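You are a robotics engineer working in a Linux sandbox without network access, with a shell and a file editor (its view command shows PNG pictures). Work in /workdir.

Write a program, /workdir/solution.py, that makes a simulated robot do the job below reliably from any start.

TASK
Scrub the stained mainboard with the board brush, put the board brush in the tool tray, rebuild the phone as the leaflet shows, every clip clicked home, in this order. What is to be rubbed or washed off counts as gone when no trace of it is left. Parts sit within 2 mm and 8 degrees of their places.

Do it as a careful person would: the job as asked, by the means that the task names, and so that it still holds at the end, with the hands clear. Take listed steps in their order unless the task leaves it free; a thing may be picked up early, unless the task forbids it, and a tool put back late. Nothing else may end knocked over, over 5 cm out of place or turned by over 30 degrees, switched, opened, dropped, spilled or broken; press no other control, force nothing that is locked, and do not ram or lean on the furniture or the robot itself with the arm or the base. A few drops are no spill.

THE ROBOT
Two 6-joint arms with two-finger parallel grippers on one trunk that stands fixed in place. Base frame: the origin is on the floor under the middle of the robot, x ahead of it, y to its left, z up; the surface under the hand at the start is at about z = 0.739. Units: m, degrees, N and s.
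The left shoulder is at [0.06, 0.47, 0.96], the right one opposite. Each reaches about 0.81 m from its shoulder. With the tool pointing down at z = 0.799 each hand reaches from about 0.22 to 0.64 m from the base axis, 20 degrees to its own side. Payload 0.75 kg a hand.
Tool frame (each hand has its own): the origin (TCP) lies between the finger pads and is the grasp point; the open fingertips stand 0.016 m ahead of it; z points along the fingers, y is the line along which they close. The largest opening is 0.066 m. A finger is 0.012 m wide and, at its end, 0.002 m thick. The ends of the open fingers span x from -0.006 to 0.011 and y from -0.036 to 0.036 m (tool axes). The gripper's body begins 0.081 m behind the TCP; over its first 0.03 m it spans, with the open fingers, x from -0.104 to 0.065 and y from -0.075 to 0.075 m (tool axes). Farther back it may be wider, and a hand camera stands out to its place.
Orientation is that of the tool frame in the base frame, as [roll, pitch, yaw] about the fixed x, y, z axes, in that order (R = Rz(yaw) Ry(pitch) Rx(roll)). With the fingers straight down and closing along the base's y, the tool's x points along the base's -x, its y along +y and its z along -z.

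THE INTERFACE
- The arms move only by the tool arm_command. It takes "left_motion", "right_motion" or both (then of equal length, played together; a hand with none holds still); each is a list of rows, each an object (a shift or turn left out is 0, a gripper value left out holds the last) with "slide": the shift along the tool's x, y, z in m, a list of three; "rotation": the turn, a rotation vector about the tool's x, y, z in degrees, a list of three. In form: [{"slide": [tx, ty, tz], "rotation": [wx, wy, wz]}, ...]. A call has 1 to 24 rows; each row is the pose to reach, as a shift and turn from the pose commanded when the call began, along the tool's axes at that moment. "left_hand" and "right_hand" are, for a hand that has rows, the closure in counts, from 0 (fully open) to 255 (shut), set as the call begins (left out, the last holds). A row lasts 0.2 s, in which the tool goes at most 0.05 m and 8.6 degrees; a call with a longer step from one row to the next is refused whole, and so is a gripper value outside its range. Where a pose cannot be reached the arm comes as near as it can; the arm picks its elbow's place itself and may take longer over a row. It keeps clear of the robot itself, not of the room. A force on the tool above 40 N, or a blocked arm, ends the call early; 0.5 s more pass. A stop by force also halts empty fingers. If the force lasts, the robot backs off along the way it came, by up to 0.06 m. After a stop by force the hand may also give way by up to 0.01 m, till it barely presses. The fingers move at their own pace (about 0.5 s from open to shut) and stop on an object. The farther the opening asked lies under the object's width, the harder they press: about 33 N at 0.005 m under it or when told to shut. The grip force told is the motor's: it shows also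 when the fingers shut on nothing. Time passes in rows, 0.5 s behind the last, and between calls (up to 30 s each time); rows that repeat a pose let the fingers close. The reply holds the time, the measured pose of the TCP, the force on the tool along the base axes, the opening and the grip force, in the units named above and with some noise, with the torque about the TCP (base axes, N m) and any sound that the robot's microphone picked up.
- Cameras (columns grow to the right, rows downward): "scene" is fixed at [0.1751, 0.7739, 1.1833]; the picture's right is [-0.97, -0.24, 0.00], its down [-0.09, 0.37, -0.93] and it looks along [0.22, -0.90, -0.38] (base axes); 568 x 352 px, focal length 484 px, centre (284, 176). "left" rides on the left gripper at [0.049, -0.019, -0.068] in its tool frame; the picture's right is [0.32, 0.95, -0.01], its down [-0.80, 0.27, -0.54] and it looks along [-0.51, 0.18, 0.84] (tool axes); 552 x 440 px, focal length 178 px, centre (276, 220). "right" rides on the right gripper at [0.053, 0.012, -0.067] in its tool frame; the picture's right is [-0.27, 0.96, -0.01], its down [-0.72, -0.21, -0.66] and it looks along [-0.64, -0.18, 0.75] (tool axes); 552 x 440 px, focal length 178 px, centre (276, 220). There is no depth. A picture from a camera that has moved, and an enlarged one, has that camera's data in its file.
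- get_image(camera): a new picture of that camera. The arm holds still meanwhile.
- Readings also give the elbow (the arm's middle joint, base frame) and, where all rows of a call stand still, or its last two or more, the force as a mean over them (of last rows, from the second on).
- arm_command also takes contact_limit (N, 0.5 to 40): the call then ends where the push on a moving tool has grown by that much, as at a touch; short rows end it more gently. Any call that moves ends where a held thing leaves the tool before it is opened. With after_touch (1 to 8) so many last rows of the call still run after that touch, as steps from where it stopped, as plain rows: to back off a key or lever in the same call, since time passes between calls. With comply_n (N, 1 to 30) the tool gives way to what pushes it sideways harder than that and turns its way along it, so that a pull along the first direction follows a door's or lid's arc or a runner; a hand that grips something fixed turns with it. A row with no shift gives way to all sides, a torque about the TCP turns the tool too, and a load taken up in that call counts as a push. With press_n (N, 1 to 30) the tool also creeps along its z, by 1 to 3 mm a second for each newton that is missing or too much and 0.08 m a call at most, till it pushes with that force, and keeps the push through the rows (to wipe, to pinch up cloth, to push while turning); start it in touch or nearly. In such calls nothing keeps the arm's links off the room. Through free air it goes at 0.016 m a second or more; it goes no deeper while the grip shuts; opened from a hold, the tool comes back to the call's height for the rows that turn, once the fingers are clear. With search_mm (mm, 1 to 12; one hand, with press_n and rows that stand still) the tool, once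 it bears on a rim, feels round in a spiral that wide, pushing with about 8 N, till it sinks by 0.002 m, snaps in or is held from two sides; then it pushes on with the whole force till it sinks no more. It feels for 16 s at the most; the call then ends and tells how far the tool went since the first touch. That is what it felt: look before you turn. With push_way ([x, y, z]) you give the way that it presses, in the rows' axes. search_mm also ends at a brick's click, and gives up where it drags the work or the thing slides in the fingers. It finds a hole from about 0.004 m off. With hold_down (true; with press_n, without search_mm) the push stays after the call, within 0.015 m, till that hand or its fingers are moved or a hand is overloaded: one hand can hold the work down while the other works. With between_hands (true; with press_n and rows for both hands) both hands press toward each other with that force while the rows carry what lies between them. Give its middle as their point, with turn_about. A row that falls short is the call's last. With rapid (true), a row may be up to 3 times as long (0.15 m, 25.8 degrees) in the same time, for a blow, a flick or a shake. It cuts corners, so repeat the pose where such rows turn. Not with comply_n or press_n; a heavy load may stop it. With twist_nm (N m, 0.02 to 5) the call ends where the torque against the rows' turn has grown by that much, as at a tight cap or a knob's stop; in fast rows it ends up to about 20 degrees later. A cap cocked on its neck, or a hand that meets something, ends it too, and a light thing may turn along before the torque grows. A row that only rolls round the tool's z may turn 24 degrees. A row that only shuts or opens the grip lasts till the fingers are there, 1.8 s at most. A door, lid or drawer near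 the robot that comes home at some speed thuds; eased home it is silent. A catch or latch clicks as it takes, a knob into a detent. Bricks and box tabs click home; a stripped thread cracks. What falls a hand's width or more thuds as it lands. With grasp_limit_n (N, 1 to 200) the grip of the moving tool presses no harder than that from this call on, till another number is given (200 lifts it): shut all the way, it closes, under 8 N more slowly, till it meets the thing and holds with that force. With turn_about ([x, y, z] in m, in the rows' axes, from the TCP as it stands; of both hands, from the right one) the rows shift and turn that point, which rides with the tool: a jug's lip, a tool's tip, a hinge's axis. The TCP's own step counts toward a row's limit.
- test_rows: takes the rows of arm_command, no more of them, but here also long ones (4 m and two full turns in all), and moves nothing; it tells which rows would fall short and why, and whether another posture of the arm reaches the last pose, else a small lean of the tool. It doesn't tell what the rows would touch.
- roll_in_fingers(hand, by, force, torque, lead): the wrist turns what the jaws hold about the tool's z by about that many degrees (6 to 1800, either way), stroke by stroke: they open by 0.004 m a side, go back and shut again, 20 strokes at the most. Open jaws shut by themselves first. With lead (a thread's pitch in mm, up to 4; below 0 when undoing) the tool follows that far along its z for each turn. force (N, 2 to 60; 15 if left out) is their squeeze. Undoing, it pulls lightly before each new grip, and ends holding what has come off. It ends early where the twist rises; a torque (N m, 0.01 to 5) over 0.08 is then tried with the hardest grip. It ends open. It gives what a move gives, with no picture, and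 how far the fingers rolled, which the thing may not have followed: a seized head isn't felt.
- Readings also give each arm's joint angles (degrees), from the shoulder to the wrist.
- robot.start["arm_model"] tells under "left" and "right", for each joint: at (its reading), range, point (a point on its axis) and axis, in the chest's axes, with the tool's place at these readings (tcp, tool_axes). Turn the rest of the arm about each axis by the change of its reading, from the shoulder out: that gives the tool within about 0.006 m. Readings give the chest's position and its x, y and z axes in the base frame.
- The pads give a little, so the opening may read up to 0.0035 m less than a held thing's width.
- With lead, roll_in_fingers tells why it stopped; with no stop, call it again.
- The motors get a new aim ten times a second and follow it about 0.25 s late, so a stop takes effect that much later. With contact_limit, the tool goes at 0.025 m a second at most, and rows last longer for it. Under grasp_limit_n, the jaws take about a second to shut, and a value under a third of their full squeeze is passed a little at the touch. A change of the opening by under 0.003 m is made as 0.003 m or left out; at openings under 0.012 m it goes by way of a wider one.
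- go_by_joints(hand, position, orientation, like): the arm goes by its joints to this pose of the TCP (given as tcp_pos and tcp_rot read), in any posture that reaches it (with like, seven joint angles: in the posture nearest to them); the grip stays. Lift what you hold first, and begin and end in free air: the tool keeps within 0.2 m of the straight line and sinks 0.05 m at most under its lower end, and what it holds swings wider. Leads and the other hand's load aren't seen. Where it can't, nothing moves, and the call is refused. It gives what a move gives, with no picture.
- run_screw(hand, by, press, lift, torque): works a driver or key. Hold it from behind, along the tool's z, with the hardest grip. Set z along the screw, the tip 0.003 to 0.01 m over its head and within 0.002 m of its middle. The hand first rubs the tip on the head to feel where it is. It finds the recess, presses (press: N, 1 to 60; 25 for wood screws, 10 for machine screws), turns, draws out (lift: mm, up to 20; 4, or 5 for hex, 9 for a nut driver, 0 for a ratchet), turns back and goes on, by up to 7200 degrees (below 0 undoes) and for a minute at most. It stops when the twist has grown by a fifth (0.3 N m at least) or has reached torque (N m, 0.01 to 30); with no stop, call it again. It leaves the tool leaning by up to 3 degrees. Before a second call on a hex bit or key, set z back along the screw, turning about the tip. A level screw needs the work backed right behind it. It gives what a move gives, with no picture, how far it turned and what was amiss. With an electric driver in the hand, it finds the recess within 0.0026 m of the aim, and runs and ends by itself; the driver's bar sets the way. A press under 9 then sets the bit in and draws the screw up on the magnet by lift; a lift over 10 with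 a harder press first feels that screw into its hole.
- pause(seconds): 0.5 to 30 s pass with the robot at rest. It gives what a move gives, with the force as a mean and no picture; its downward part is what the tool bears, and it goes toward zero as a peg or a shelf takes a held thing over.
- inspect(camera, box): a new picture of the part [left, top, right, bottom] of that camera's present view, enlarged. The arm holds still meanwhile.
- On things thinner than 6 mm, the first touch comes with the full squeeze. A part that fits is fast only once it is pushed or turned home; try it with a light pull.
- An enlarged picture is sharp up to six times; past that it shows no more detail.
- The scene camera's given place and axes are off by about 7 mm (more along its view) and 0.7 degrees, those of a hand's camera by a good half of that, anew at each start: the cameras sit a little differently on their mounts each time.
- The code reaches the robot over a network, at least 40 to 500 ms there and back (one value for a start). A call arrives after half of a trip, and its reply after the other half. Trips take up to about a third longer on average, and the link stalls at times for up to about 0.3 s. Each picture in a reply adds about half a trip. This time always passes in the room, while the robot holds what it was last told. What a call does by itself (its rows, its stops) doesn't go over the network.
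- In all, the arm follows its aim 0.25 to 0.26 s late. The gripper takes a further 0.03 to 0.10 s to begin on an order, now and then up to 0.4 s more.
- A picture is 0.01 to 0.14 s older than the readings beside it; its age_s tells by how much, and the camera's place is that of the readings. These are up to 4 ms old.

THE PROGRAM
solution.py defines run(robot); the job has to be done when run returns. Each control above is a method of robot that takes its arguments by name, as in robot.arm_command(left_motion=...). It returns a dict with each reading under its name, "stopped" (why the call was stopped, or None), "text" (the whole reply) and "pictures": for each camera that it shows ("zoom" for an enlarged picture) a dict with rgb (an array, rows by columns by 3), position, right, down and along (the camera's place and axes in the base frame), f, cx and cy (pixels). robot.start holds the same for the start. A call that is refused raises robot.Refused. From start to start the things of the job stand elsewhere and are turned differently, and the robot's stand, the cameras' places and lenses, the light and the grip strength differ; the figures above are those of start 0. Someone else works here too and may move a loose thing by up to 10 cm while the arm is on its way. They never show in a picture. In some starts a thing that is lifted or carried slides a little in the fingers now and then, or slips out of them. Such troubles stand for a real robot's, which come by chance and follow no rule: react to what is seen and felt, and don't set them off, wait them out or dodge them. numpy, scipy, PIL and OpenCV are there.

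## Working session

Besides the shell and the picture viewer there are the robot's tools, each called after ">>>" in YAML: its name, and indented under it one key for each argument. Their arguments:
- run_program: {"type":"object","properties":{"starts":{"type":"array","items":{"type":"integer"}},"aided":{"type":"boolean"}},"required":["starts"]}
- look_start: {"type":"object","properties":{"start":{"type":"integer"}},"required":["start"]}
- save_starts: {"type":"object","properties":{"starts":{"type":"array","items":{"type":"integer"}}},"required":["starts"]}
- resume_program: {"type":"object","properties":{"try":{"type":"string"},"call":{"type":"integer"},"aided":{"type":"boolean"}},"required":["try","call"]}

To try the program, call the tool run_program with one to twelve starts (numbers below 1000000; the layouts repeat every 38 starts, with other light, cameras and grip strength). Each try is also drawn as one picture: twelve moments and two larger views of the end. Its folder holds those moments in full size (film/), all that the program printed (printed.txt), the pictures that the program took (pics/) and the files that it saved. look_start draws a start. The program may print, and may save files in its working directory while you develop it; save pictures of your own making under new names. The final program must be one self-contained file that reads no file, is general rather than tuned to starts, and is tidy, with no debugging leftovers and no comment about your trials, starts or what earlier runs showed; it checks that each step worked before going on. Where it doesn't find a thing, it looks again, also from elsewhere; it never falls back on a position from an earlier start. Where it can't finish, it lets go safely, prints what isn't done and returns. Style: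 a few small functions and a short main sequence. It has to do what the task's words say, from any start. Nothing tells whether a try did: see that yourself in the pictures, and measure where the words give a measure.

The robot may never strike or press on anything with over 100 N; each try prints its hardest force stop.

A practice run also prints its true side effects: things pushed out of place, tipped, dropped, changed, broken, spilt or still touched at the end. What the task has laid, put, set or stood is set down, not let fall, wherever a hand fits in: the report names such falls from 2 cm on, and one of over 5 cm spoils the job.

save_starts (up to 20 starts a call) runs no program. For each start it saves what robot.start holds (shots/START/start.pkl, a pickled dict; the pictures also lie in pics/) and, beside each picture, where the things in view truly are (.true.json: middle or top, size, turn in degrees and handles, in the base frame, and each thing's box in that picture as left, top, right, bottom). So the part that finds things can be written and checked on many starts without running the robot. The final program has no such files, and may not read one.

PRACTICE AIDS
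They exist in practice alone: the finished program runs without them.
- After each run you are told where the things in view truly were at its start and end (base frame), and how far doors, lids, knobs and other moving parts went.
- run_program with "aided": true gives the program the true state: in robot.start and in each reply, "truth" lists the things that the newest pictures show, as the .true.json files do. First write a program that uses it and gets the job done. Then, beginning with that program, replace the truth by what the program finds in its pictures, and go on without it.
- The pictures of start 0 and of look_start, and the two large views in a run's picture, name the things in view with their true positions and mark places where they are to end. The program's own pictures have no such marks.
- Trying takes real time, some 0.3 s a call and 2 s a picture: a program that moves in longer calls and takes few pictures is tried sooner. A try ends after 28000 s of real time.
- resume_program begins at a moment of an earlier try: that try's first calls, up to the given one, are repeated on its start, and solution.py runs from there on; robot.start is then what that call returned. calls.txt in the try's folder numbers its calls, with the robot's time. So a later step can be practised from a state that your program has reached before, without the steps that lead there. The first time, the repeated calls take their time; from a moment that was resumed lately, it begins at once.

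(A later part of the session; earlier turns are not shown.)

```bash
cd /workdir; ls; wc -l src/*; cat src/d_parts.py src/e_arm.py
```

```text
a3.py
a4.py
a5.py
b1.py
b10.py
b2.py
b3.py
b4.py
b5.py
b6.py
b7.py
b8.py
b9.py
ba.py
d36.py
e1.py
ed.py
f1.py
f2.py
f3.py
f4.py
geo.py
insp.pkl
kin.py
lg.py
lib0.py
lib1.py
lt.sh
m1.py
m2.py
mf.py
mk.sh
mont.py
names.py
off.py
parts0.py
pg.py
pics
rs.sh
runs
sh.sh
shots
sm.sh
smoke.py
solution.py
spots0.pkl
spots1.pkl
src
src_ctx10
src_ctx11
src_ctx12
src_ctx13
src_ctx14
src_ctx15
src_ctx4
src_ctx7
src_ctx8
src_ctx9
st.py
start0
t1.py
t10.py
t11.py
t12.py
t13.py
t14.py
t15.py
t16.py
t17.py
t18.py
t19.py
t2.py
t20.py
t21.py
t22.py
t23.py
t24.py
t3.py
t30.py
t31.py
t32.py
t33.py
t34.py
t35.py
t36.py
t37.py
t38.py
t39.py
t4.py
t40.py
t41.py
t42.py
t43.py
t44.py
t45.py
t46.py
t47.py
t48.py
t49.py
t5.py
t50.py
t51.py
t52.py
t53.py
t54.py
t55.py
t56.py
t57.py
t58.py
t59.py
t6.py
t60.py
t61.py
t62.py
t63.py
t63b.py
t64.py
t65.py
t66.py
t67.py
t68.py
t69.py
t7.py
t70.py
t71.py
t8.py
t9.py
truth.py
v
x1.py
x10.py
x11.py
x12.py
x13.py
x2.py
x3.py
x4.py
x5.py
x6.py
x7.py
x8.py
x9.py
x_common.py
x_hand.py
   128 src/a_math.py
   236 src/b_shapes.py
   464 src/c_vision.py
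    80 src/d_parts.py
   309 src/e_arm.py
   200 src/f_plan.py
   278 src/g_hand.py
   304 src/h_bench.py
   199 src/i_job.py
   174 src/z_debug.py
  2372 total


# A place to pinch a thing: its middle, direction and width, what speaks against it, and how deep the fingers may go.
Grip = namedtuple("Grip", "x y yaw width against depth", defaults=(0, np.inf))


class Item(Thing):
    """A thing to be carried.

    waist: at what height it is pinched; depth: how far under that the fingertips reach;
    sides: shapes of their own for a thing that looks quite different once it has rolled over.
    """

    def __init__(self, name, fold, grips, waist, depth):
        super().__init__(name, Shape(PRISMS[name]), fold)
        self.grips, self.waist, self.depth = grips, waist, depth
        self.small, self.thin = self.shape.radius < 12, self.shape.face < 2.5
        self.sides, self.roll = {0: self.shape}, 0
        self.clutter, self.stops_made = None, 0
        # since it was last lifted: the grasps tried, the places it was taken to be in, and those where something changed
        self.misses, self.sightings, self.traces = [], [], []
        self.loose = name in ("wide camera", "main camera")


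class Part(Item):
    """A part of the phone, with its place in the frame.

    It may be let go a little tipped where no arm gets there otherwise.
    button: the point of it that is pressed; span: how far apart the fingertips stand there, along its x and y.
    """

    def __init__(self, name, seat, *description, button, span=(0, 0), clip=True):
        super().__init__(name, *description)
        self.seats = [pose(seat, 360 * k / self.fold * Z) for k in range(self.fold)]
        self.ways_in = self.seats + [T @ spin(5 * axis) for T in self.seats for axis in (X, -X, Y, -Y) if self.fold < 24]
        self.button, self.span, self.clip = button, span, clip
        self.broad = bool(self.shape.radius > 60)     # it hides the whole frame
        self.laid, self.stuck, self.clicks_before = False, False, None

    def nearest_seat(self, T):
        return max(self.seats, key=lambda seat: seat[:, 0] @ T[:, 0])


def across(length, width):
    return [Grip(0, 0, 0, width), Grip(0, 0, 90, length)]


def square(width):
    return across(width, width) + [Grip(0, 0, yaw, 1.4 * width, 3) for yaw in (45, 135)]


def around(diameter):
    return [Grip(0, 0, yaw, diameter) for yaw in range(0, 180, 15)]


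HEAD_GRIP, HANDLE_GRIPS = [Grip(75, 0, 0, 10.2)], [Grip(x, 0, 0, 12, abs(x + 15) / 60) for x in (-55, -15, 10, 45)]


def phone_parts():
    """The parts in the order of the leaflet."""
    return [
        Part("selfie camera", (-67, 6.5, FLOOR), 4, square(7.85), 1.9, 1.4, button=4.2 * Z),
        Part("coin motor", (-67, -24, FLOOR), 24, around(9.8), 2.3, 1.4, button=3.1 * Z, clip=False),
        Part("earpiece", (-67, -8, FLOOR), 2, across(7.4, 13.8), 2.3, 1.4, button=3 * Z, clip=False),
        Part("wide camera", (-48, 22, FLOOR), 4, square(10.75), 3.2, 1.5, button=5.8 * Z),
        Part("main camera", (-63.5, 22, FLOOR), 4, square(12.7), 3.2, 1.5, button=5.9 * Z),
        Part("stained mainboard", (-29.65, 0, FLOOR), 1, [Grip(-12.85, -7, 90, 33), Grip(-20, -9.45, 0, 45.5, 4)],
             1.5, 3, button=(-13, -4, 2.75), span=(18, 16), clip=False),
        Part("loudspeaker", (62.7, 18.4, FLOOR), 2, across(20, 26.6), 2.8, 1.5, button=3.8 * Z, span=(10, 12)),
        Part("charging board", (62.8, -14.3, FLOOR), 1, across(19.85, 34.85), 1.3, 1.1,
             button=(0, -2, 2.3), span=(10, 9), clip=False),
        Part("flat battery", (13.25, 4.1, FLOOR), 1, [Grip(x, 0, 0, 55.2, (x / 20) ** 2) for x in (0, -14, 14, -28, 28)],
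             3, 1.6, button=4.4 * Z, span=(40, 40), clip=False),
        Part("link ribbon", (25.8, -28.3, FLOOR + 2.8), 2, [Grip(0, 0, 0, 6)], 0.9, 1.4, button=1.8 * Z),
        Part("board shield", (-42.3, 0, FLOOR + 3.8), 1, [Grip(0, -5, 90, 32.4), Grip(-7, -8.45, 0, 42.8, 4)], 0.5, 1.1,
             button=(0.5, -2, 0.6), span=(16, 16)),
        Part("fingerprint sensor", (-36, 0, FLOOR + 4.7), 24, around(11.6), 1.1, 0.9, button=1.6 * Z),
        Part("back cover", (0, 0, 8.3), 1, [Grip(-56.5, -9.6, 0, 48.8), Grip(-58.9, 0, 90, 32.3, 2.5, 0.9)], 1.1, 3.2,
             button=2 * Z, span=(30, 30)),
        Part("camera bezel", (-55.6, 21.9, 10.4), 2, across(33.9, 19), 1.1, 1, button=1.2 * Z, span=(30.4, 15.4))]


# -------------------------------------------------------------------- arms

class Trouble(Exception):
    """A step did not work."""


class Lost(Exception):
    """A thing is nowhere to be found."""


def rows_between(A, B, shift, turn):
    """In how many steps of at most this shift and turn the pose A gets to B."""
    move = as_vector(inv(A) @ B)
    return int(max(norm(move[:3]) / shift, norm(move[3:]) / turn)) + 1


def hand_pose(tip, yaw, lean=0, bank=0):
    """The tool pose with the fingertips there, pointing down, leaning toward the heading yaw and banked about it."""
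    return pose(tip, yaw * Z) @ spin(bank * X) @ spin((180 - lean) * Y) @ pose(-TIP)


def fingertips(opening, width=TIP_WIDTH):
    """The corners of the fingers' ends, in the tool's axes."""
    return TIP + np.c_[box(width, opening), np.full(4, -0.2)]


def lowest(T, opening=0):
    """How far down the fingertips reach at a tool pose."""
    return apply(T, fingertips(opening))[:, 2].min()


class Arm:
    """One arm, commanded joint by joint so that its sag and friction can be allowed for."""
    # Command minus angle, in the middle of the friction, for the levers of the upper arm, the forearm and the hand.
    SAG = -np.array([[0, 0, 0], [.96, .64, .13], [0, .45, .08], [0, 0, 0], [0, 0, .35], [0, 0, 0]])
    FRICTION = np.array([.33, .66, .42, .14, .12, .27])     # half the dead band; the shoulder's per degree of sag
    SCATTER = np.array([.06, .12, .18, .14, .2, .12])       # of where a joint comes to rest
    CREEP = np.array([.015, .01, .01, .2, .2, .15])         # the step at which the friction builds up
    STIFFNESS = np.radians([76, 210, 225, 36, 78, 18]) * 1000     # N mm per degree
    LIFT_LIMIT = 69.9

    def __init__(self, robot, belief, side):
        self.robot, self.belief, self.side = robot, belief, side
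        self.slot, self.load, self.clicks, self.q = belief.reserve(len(belief.ARM_DOUBT)), None, 0, 0
        belief.lasting += list(self.slot)
        self.fence = SHOULDER["right"][1]       # how far to the right it goes of its own accord
        self.read(robot.start)
        picture = robot.start["pictures"][side]
        self.focal, self.middle = picture["f"], np.array([picture["cx"], picture["cy"]])
        self.given_mount, self.mount_readings = inv(forward(side, self.q)) @ camera_pose(picture), []
        self.command, self.trim, self.friction = self.q, np.zeros(6), self.FRICTION
        self.steady = False     # whether the command lets the heavy joints rest; else they may creep on
        self.trim_doubt, self.friction_doubt = (0.5 * self.SCATTER) ** 2, (0.12 * self.FRICTION) ** 2
        self.fingers = Thing("fingers", None)
        belief.put(self.fingers, np.eye(4), np.zeros(6), self)

    def call(self, control, **arguments):
        try:
            reply = getattr(self.robot, control)(**arguments)
        except self.robot.Refused as refusal:
            raise Trouble(f"{control} was refused: {refusal}") from None
        heard = "".join(line for line in reply["text"].splitlines() if line.startswith("heard"))
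        self.clicks += heard.count("snap") - heard.count("pop")
        return reply

    # what is known about it

    def read(self, reply):
        def value(name):
            return np.array(reply[f"{self.side}_{name}"], float)
        before, self.q = self.q, np.delete(value("joint angles"), 2)
        self.travel = min(1, norm((self.q - before) * [1, 1, .5, 1, .5, .3]) / 30)
        self.belief.loosen(self.slot, np.sqrt(self.travel) * self.belief.ARM_DRIFT)
        self.poses = [pose(value("tcp_pos") * 1000,
                           Rotation.from_euler("xyz", value("tcp_rot"), degrees=True).as_rotvec(degrees=True))]
        self.angles, self.force, self.opening = self.q, value("contact_force"), 1000 * value("opening")
        self.squeeze, self.reply, self.view = value("finger_force"), reply, View()
        self.fuse()

    def fuse(self):
        """The joint angles that agree best with all readings taken at this posture."""
        back = inv(forward(self.side, self.angles))
        weight = np.sqrt(len(self.poses)) / np.array([.12, .12, .12, .05, .05, .05])
        miss = np.mean([as_vector(back @ T) for T in self.poses], 0)
        A = np.r_[jacobian(self.side, self.angles) * weight[:, None], np.eye(6) / 0.04]
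        self.q = self.angles + np.linalg.lstsq(A, np.r_[miss * weight, np.zeros(6)], rcond=None)[0]

    @staticmethod
    def levers(q):
        return np.sin(np.radians([q[1] + 11, q[1] + q[2], q[1] + q[2] + q[4]]))

    def bending(self, q):
        """How each offset and bend of the error model shows in the joints."""
        return np.c_[np.eye(6), np.eye(6)[:, [1, 2, 4]] * (self.levers(q) - [.85, .95, 0])]

    def sensitivity(self):
        J = jacobian(self.side, self.q + self.offsets(self.q))
        return np.c_[J @ self.bending(self.q), np.r_[self.tool[:3, :3].T, np.zeros((3, 3))]]

    def offsets(self, q):
        return self.bending(q) @ self.belief.state[self.slot[:9]]

    def pose_at(self, q):
        return pose(self.belief.state[self.slot[9:12]]) @ forward(self.side, q + self.offsets(q))

    def joints_for(self, T):
        q = inverse(self.side, pose(-self.belief.state[self.slot[9:12]]) @ T)
        return q - self.offsets(q - self.offsets(q))

    @property
    def tool(self):
        return self.pose_at(self.q)

    @property
    def tip(self):
        return apply(self.tool, TIP)

    @property
    def lowest(self):
        return lowest(self.tool, self.opening)

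    @property
    def mount(self):
        return self.given_mount @ nudge(self.belief.state[self.slot[12:]])

    @property
    def eye(self):
        return self.tool @ self.mount

    # its camera

    def snap(self, point=None, size=0):
        """Add a picture to the view from this posture: whole, or enlarged to a patch of that size at the point."""
        while self.travel > 0.01:
            self.read(self.call("pause", seconds=0.5))
        if point is None:
            picture = self.call("get_image", camera=self.side)["pictures"][self.side]
        else:
            seen = apply(inv(self.eye), point)
            scale = self.focal / max(seen[2], 10)
            half = self.middle * np.clip(size * scale / (2 * self.middle[1]), 1 / 6, 1)
            centre = np.clip(seen[:2] * scale + self.middle, half, 2 * self.middle - half)
            box = [float(v) for v in np.r_[centre - half, centre + half]]
            picture = self.call("inspect", camera=self.side, box=box)["pictures"]["zoom"]
        told = camera_pose(picture) @ inv(self.given_mount)
        self.mount_readings.append(as_vector(inv(told) @ self.poses[0]))
        self.poses.append(told @ nudge(np.mean(self.mount_readings, 0)))
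        self.fuse()
        self.view.add(picture)
        DEBUG.picture(self, picture)

    def sight(self, hiding=()):
        """The view from this posture, but for what the fingers and these things hide, and its eye."""
        bodies = [apply(self.tool, blade) for blade in Fingers(self.opening).blades(60)]
        bodies += [apply(thing.place, thing.shape.hull + np.sign(thing.shape.hull) * [2.5, 2.5, 0]) for thing in hiding]
        self.view.screen_off([apply(inv(self.eye), body) for body in bodies])
        return self.view, self.eye

    def hints(self, thing, within, yaws=(-6, -3, 0, 3, 6)):
        """Poses before the camera that a search for a thing finds within so many mm of its place."""
        (T, _, S), shape = self.belief.expect(self, thing), thing.shape
        ray = inv(T)[:3, 3]
        doubt = np.sqrt(ray @ S[:3, :3] @ ray) / (ray @ ray)
        planes = [pose(k * doubt * T[:3, 3]) @ T @ pose(shape.face * Z)
                  for k in ((-1.6, -0.8, 0, 0.8, 1.6) if doubt * shape.radius > 1.5 * shape.step else (0,))]
        return [None] + [Survey.near(self.view, plane, shape, within).find(shape, yaws)[0][1] for plane in planes]

    def see(self, thing, least=0.35, within=0, hiding=(), **options):
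        """Match a thing in the pictures taken at this posture. Gives the share of its edges found, or 0."""
        if thing is not self.fingers:
            self.sight(hiding)
        return self.belief.observe(self, self.view, thing, least, self.hints(thing, within, **options) if within else [None])

    # its motion

    def dead_band(self, q):
        """What the friction's measure is multiplied by: the shoulder's grows with its load."""
        return np.array([1, -self.SAG[1] @ self.levers(q), 1, 1, 1, 1])

    def lead(self, q, ways=0, force=np.zeros(3)):
        """The command that brings the joints, moving these ways, to these angles with the fingertips exerting a force."""
        force = force @ forward(self.side, q)[:3, :3]
        give = np.degrees(jacobian(self.side, q).T) @ np.r_[force, np.radians(np.cross(TIP, force))] / self.STIFFNESS
        return q + self.SAG @ self.levers(q) + self.trim + ways * self.friction * self.dead_band(q) + give

    def swing(self, T):
        """Go through free air by the joints. This also sets the command to a known pose."""
        q = self.lead(self.joints_for(T))
        aim = forward(self.side, q)
        angles = Rotation.from_matrix(aim[:3, :3]).as_euler("xyz", degrees=True)
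        self.read(self.call("go_by_joints", hand=self.side, position=list(aim[:3, 3] / 1000), orientation=list(angles),
                            like=list(np.insert(q, 2, 0))))
        self.command, self.steady = q, False

    def send(self, commands, opening=None, **options):
        """Play rows of joint commands."""
        if opening is not None:
            options[f"{self.side}_hand"] = int(round(255 * np.clip(1 - opening / 66, 0, 1)))
        rows, self.steady = [self.command], self.steady and np.array_equal(commands[-1], self.command)
        for q in np.minimum(commands, [360, self.LIFT_LIMIT, 360, 360, 360, 360]):
            n = rows_between(forward(self.side, rows[-1]), forward(self.side, q), 46, 8)
            rows += list(np.linspace(rows[-1], q, n + 1)[1:])
        for k in range(1, len(rows), 24):
            chunk, back = rows[k:k + 24], inv(forward(self.side, self.command))
            moves = [as_vector(back @ forward(self.side, q)) for q in chunk]
            options[f"{self.side}_motion"] = [{"slide": list(m[:3] / 1000), "rotation": list(m[3:])} for m in moves]
            self.read(self.call("arm_command", **options))
            self.command = self.q if self.reply["stopped"] else chunk[-1]
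            DEBUG.move(self)
            if self.reply["stopped"] and (self.load or "left the tool" not in self.reply["stopped"]):
                raise Trouble(self.reply["stopped"])
            if self.load and self.opening < 2:
                raise Trouble(f"the {self.load.name} left the tool")
            if self.reply["stopped"]:
                return self.send(rows[k:])
            if "out of reach" in self.reply["text"]:
                self.swing(pose([2, 0, 2]) @ self.tool)

    def bearing(self, q, force):
        """The command under which the joints stay at these angles while the fingertips bear down with a force."""
        return self.lead(q, np.sign(force) * np.eye(6)[1], -force * Z)

    def grip(self, opening, rows=3, force=0, **options):
        self.send([self.command if self.steady and not force else self.bearing(self.q, force)] * rows, opening, **options)

    def go(self, *goals, pace=30, force=0, **options):
        """Move the tool in straight lines through these poses, easing out of the first and into the last."""
        poses = [self.tool]
        for start, goal in zip([self.tool, *goals], goals):
            n = rows_between(start, goal, pace, 6.5)
            poses += [between(start, goal, step / n) for step in range(1, n + 1)]
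        poses[1:1] = [between(*poses[:2], 0.3)]
        poses[-1:-1] = [between(*poses[-2:], 0.65)]
        path = [self.joints_for(T) for T in poses[1:]]
        ways = np.tanh(np.diff([self.q, *path], axis=0) / self.CREEP)
        self.send([self.lead(q, way, -force * Z) for q, way in zip(path, ways)], **options)

    def rise(self, height, pace=6):
        self.go(raised(self.tool, height), pace=pace)

    def adjust(self, step):
        """Make one small step of the joints, and learn their trim and friction from the miss."""
        before, way = self.q, np.tanh(step / self.CREEP)
        command = self.lead(before + step, way)
        if abs(command - self.command)[:3].max() < 0.15 and not step[1]:
            # The motors ignore a command that barely changes, so vary the shoulder's within its dead band.
            command[1] += np.copysign(0.2, command[1] - self.command[1])
        self.send([command])
        self.steady = not step[:3].any()
        stuck = (abs(self.q - before) < 0.04) * [1, 1, 1, 0, 0, 1]
        miss, way = (before + step - self.q + 0.1 * way * stuck).clip(-.5, .5), way * self.dead_band(before)
        gain = (step != 0) / (self.trim_doubt + way ** 2 * self.friction_doubt + self.SCATTER ** 2)
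        self.trim = (self.trim + gain * self.trim_doubt * miss).clip(-2.5 * self.SCATTER, 2.5 * self.SCATTER)
        self.friction = (self.friction + gain * self.friction_doubt * way * miss).clip(*np.outer([.5, 1.6], self.FRICTION))
        self.trim_doubt = self.trim_doubt * (1 - gain * self.trim_doubt) + (0.02 * self.FRICTION) ** 2
        self.friction_doubt = self.friction_doubt * (1 - gain * way ** 2 * self.friction_doubt) + (0.02 * self.FRICTION) ** 2

    def linearise(self, goal, points):
        """How the joints shift these points of the tool and turn the tool, and what of that is missing to a goal."""
        T = self.tool
        J = np.kron(np.eye(2), T[:3, :3]) @ jacobian(self.side, self.q + self.offsets(self.q))
        levers = np.radians(np.dot(points, T[:3, :3].T))
        return (np.vstack([J[:3] + np.cross(J[3:].T, lever).T for lever in levers] + [J[3:]]),
                np.r_[(apply(goal, points) - apply(T, points)).ravel(), as_vector(goal @ inv(T))[3:]])

    def steer(self, goal, points, across, upright, tries, turn=2.5):
        """Adjust the joints till these points of the tool are within so many mm of where the goal has them."""
        scale = np.r_[np.tile([across, across, upright], len(points)), turn, turn, 2.5]
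        self.trim_doubt = np.maximum(self.trim_doubt, (0.3 * self.SCATTER) ** 2)
        for attempt in range(tries + 1):
            A, miss = self.linearise(goal, points)
            DEBUG.steer(self, attempt, miss, len(points))
            near = abs(miss / scale).max() < 1 + attempt / tries
            if near and self.steady or attempt == tries:
                DEBUG.steered(self)
                return near
            self.adjust(self.best_step(A / scale[:, None], miss / scale, near or attempt == tries - 1))

    @staticmethod
    def best_step(A, miss, wrist_only):
        """The step that removes the miss with the fewest of the three heavy joints, which stay put when unused."""
        for heavy in ((0, 0, 0), (0, 1, 0), (0, 0, 1), (1, 0, 0), (0, 1, 1), (1, 1, 0), (1, 1, 1)):
            used = A * [*heavy, 1, 1, 1]
            step = np.linalg.solve(used.T @ used + 0.3 * np.eye(6), used.T @ miss)
            if wrist_only or abs(A @ step - miss).max() < 0.85 - 0.15 * sum(heavy):
                break
        return step

    def push(self, force, T):
        """Bear down with this force on what holds the tool up at the pose T."""
        command = self.bearing(self.joints_for(T), force)
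        self.send([(self.command + command) / 2, command])

    def drag(self, shift, turn, force=4):
        """Bear down lightly, and pull harder and harder till the fingertips have shifted and turned so far."""
        tips = fingertips(self.opening, 0)[1:3]
        goal = pose(self.tip + shift, turn * Z) @ pose(-self.tip) @ self.tool
        way = unit(self.linearise(goal, tips)[1][:6])
        weight = np.r_[np.ones(6), 0.15, 0.15, 0.15]
        for pull in np.arange(0.5, 6, 0.6):
            A, miss = self.linearise(goal, tips)
            if miss[:6] @ way < 0.4:
                break
            A = A * weight[:, None] * [1, 0, 1, 1, 1, 1]     # the shoulder has too much friction for this
            step = np.linalg.solve(A.T @ A + 0.01 * np.eye(6), A.T @ (miss * [1, 1, 0, 1, 1, 0, 0, 0, 0.15]))
            self.send([self.lead(self.q + step, np.tanh(step / 0.2), pull * unit(shift) - force * Z)])
            DEBUG.say("   drag", apply(goal, TIP) - self.tip, self.force)
```

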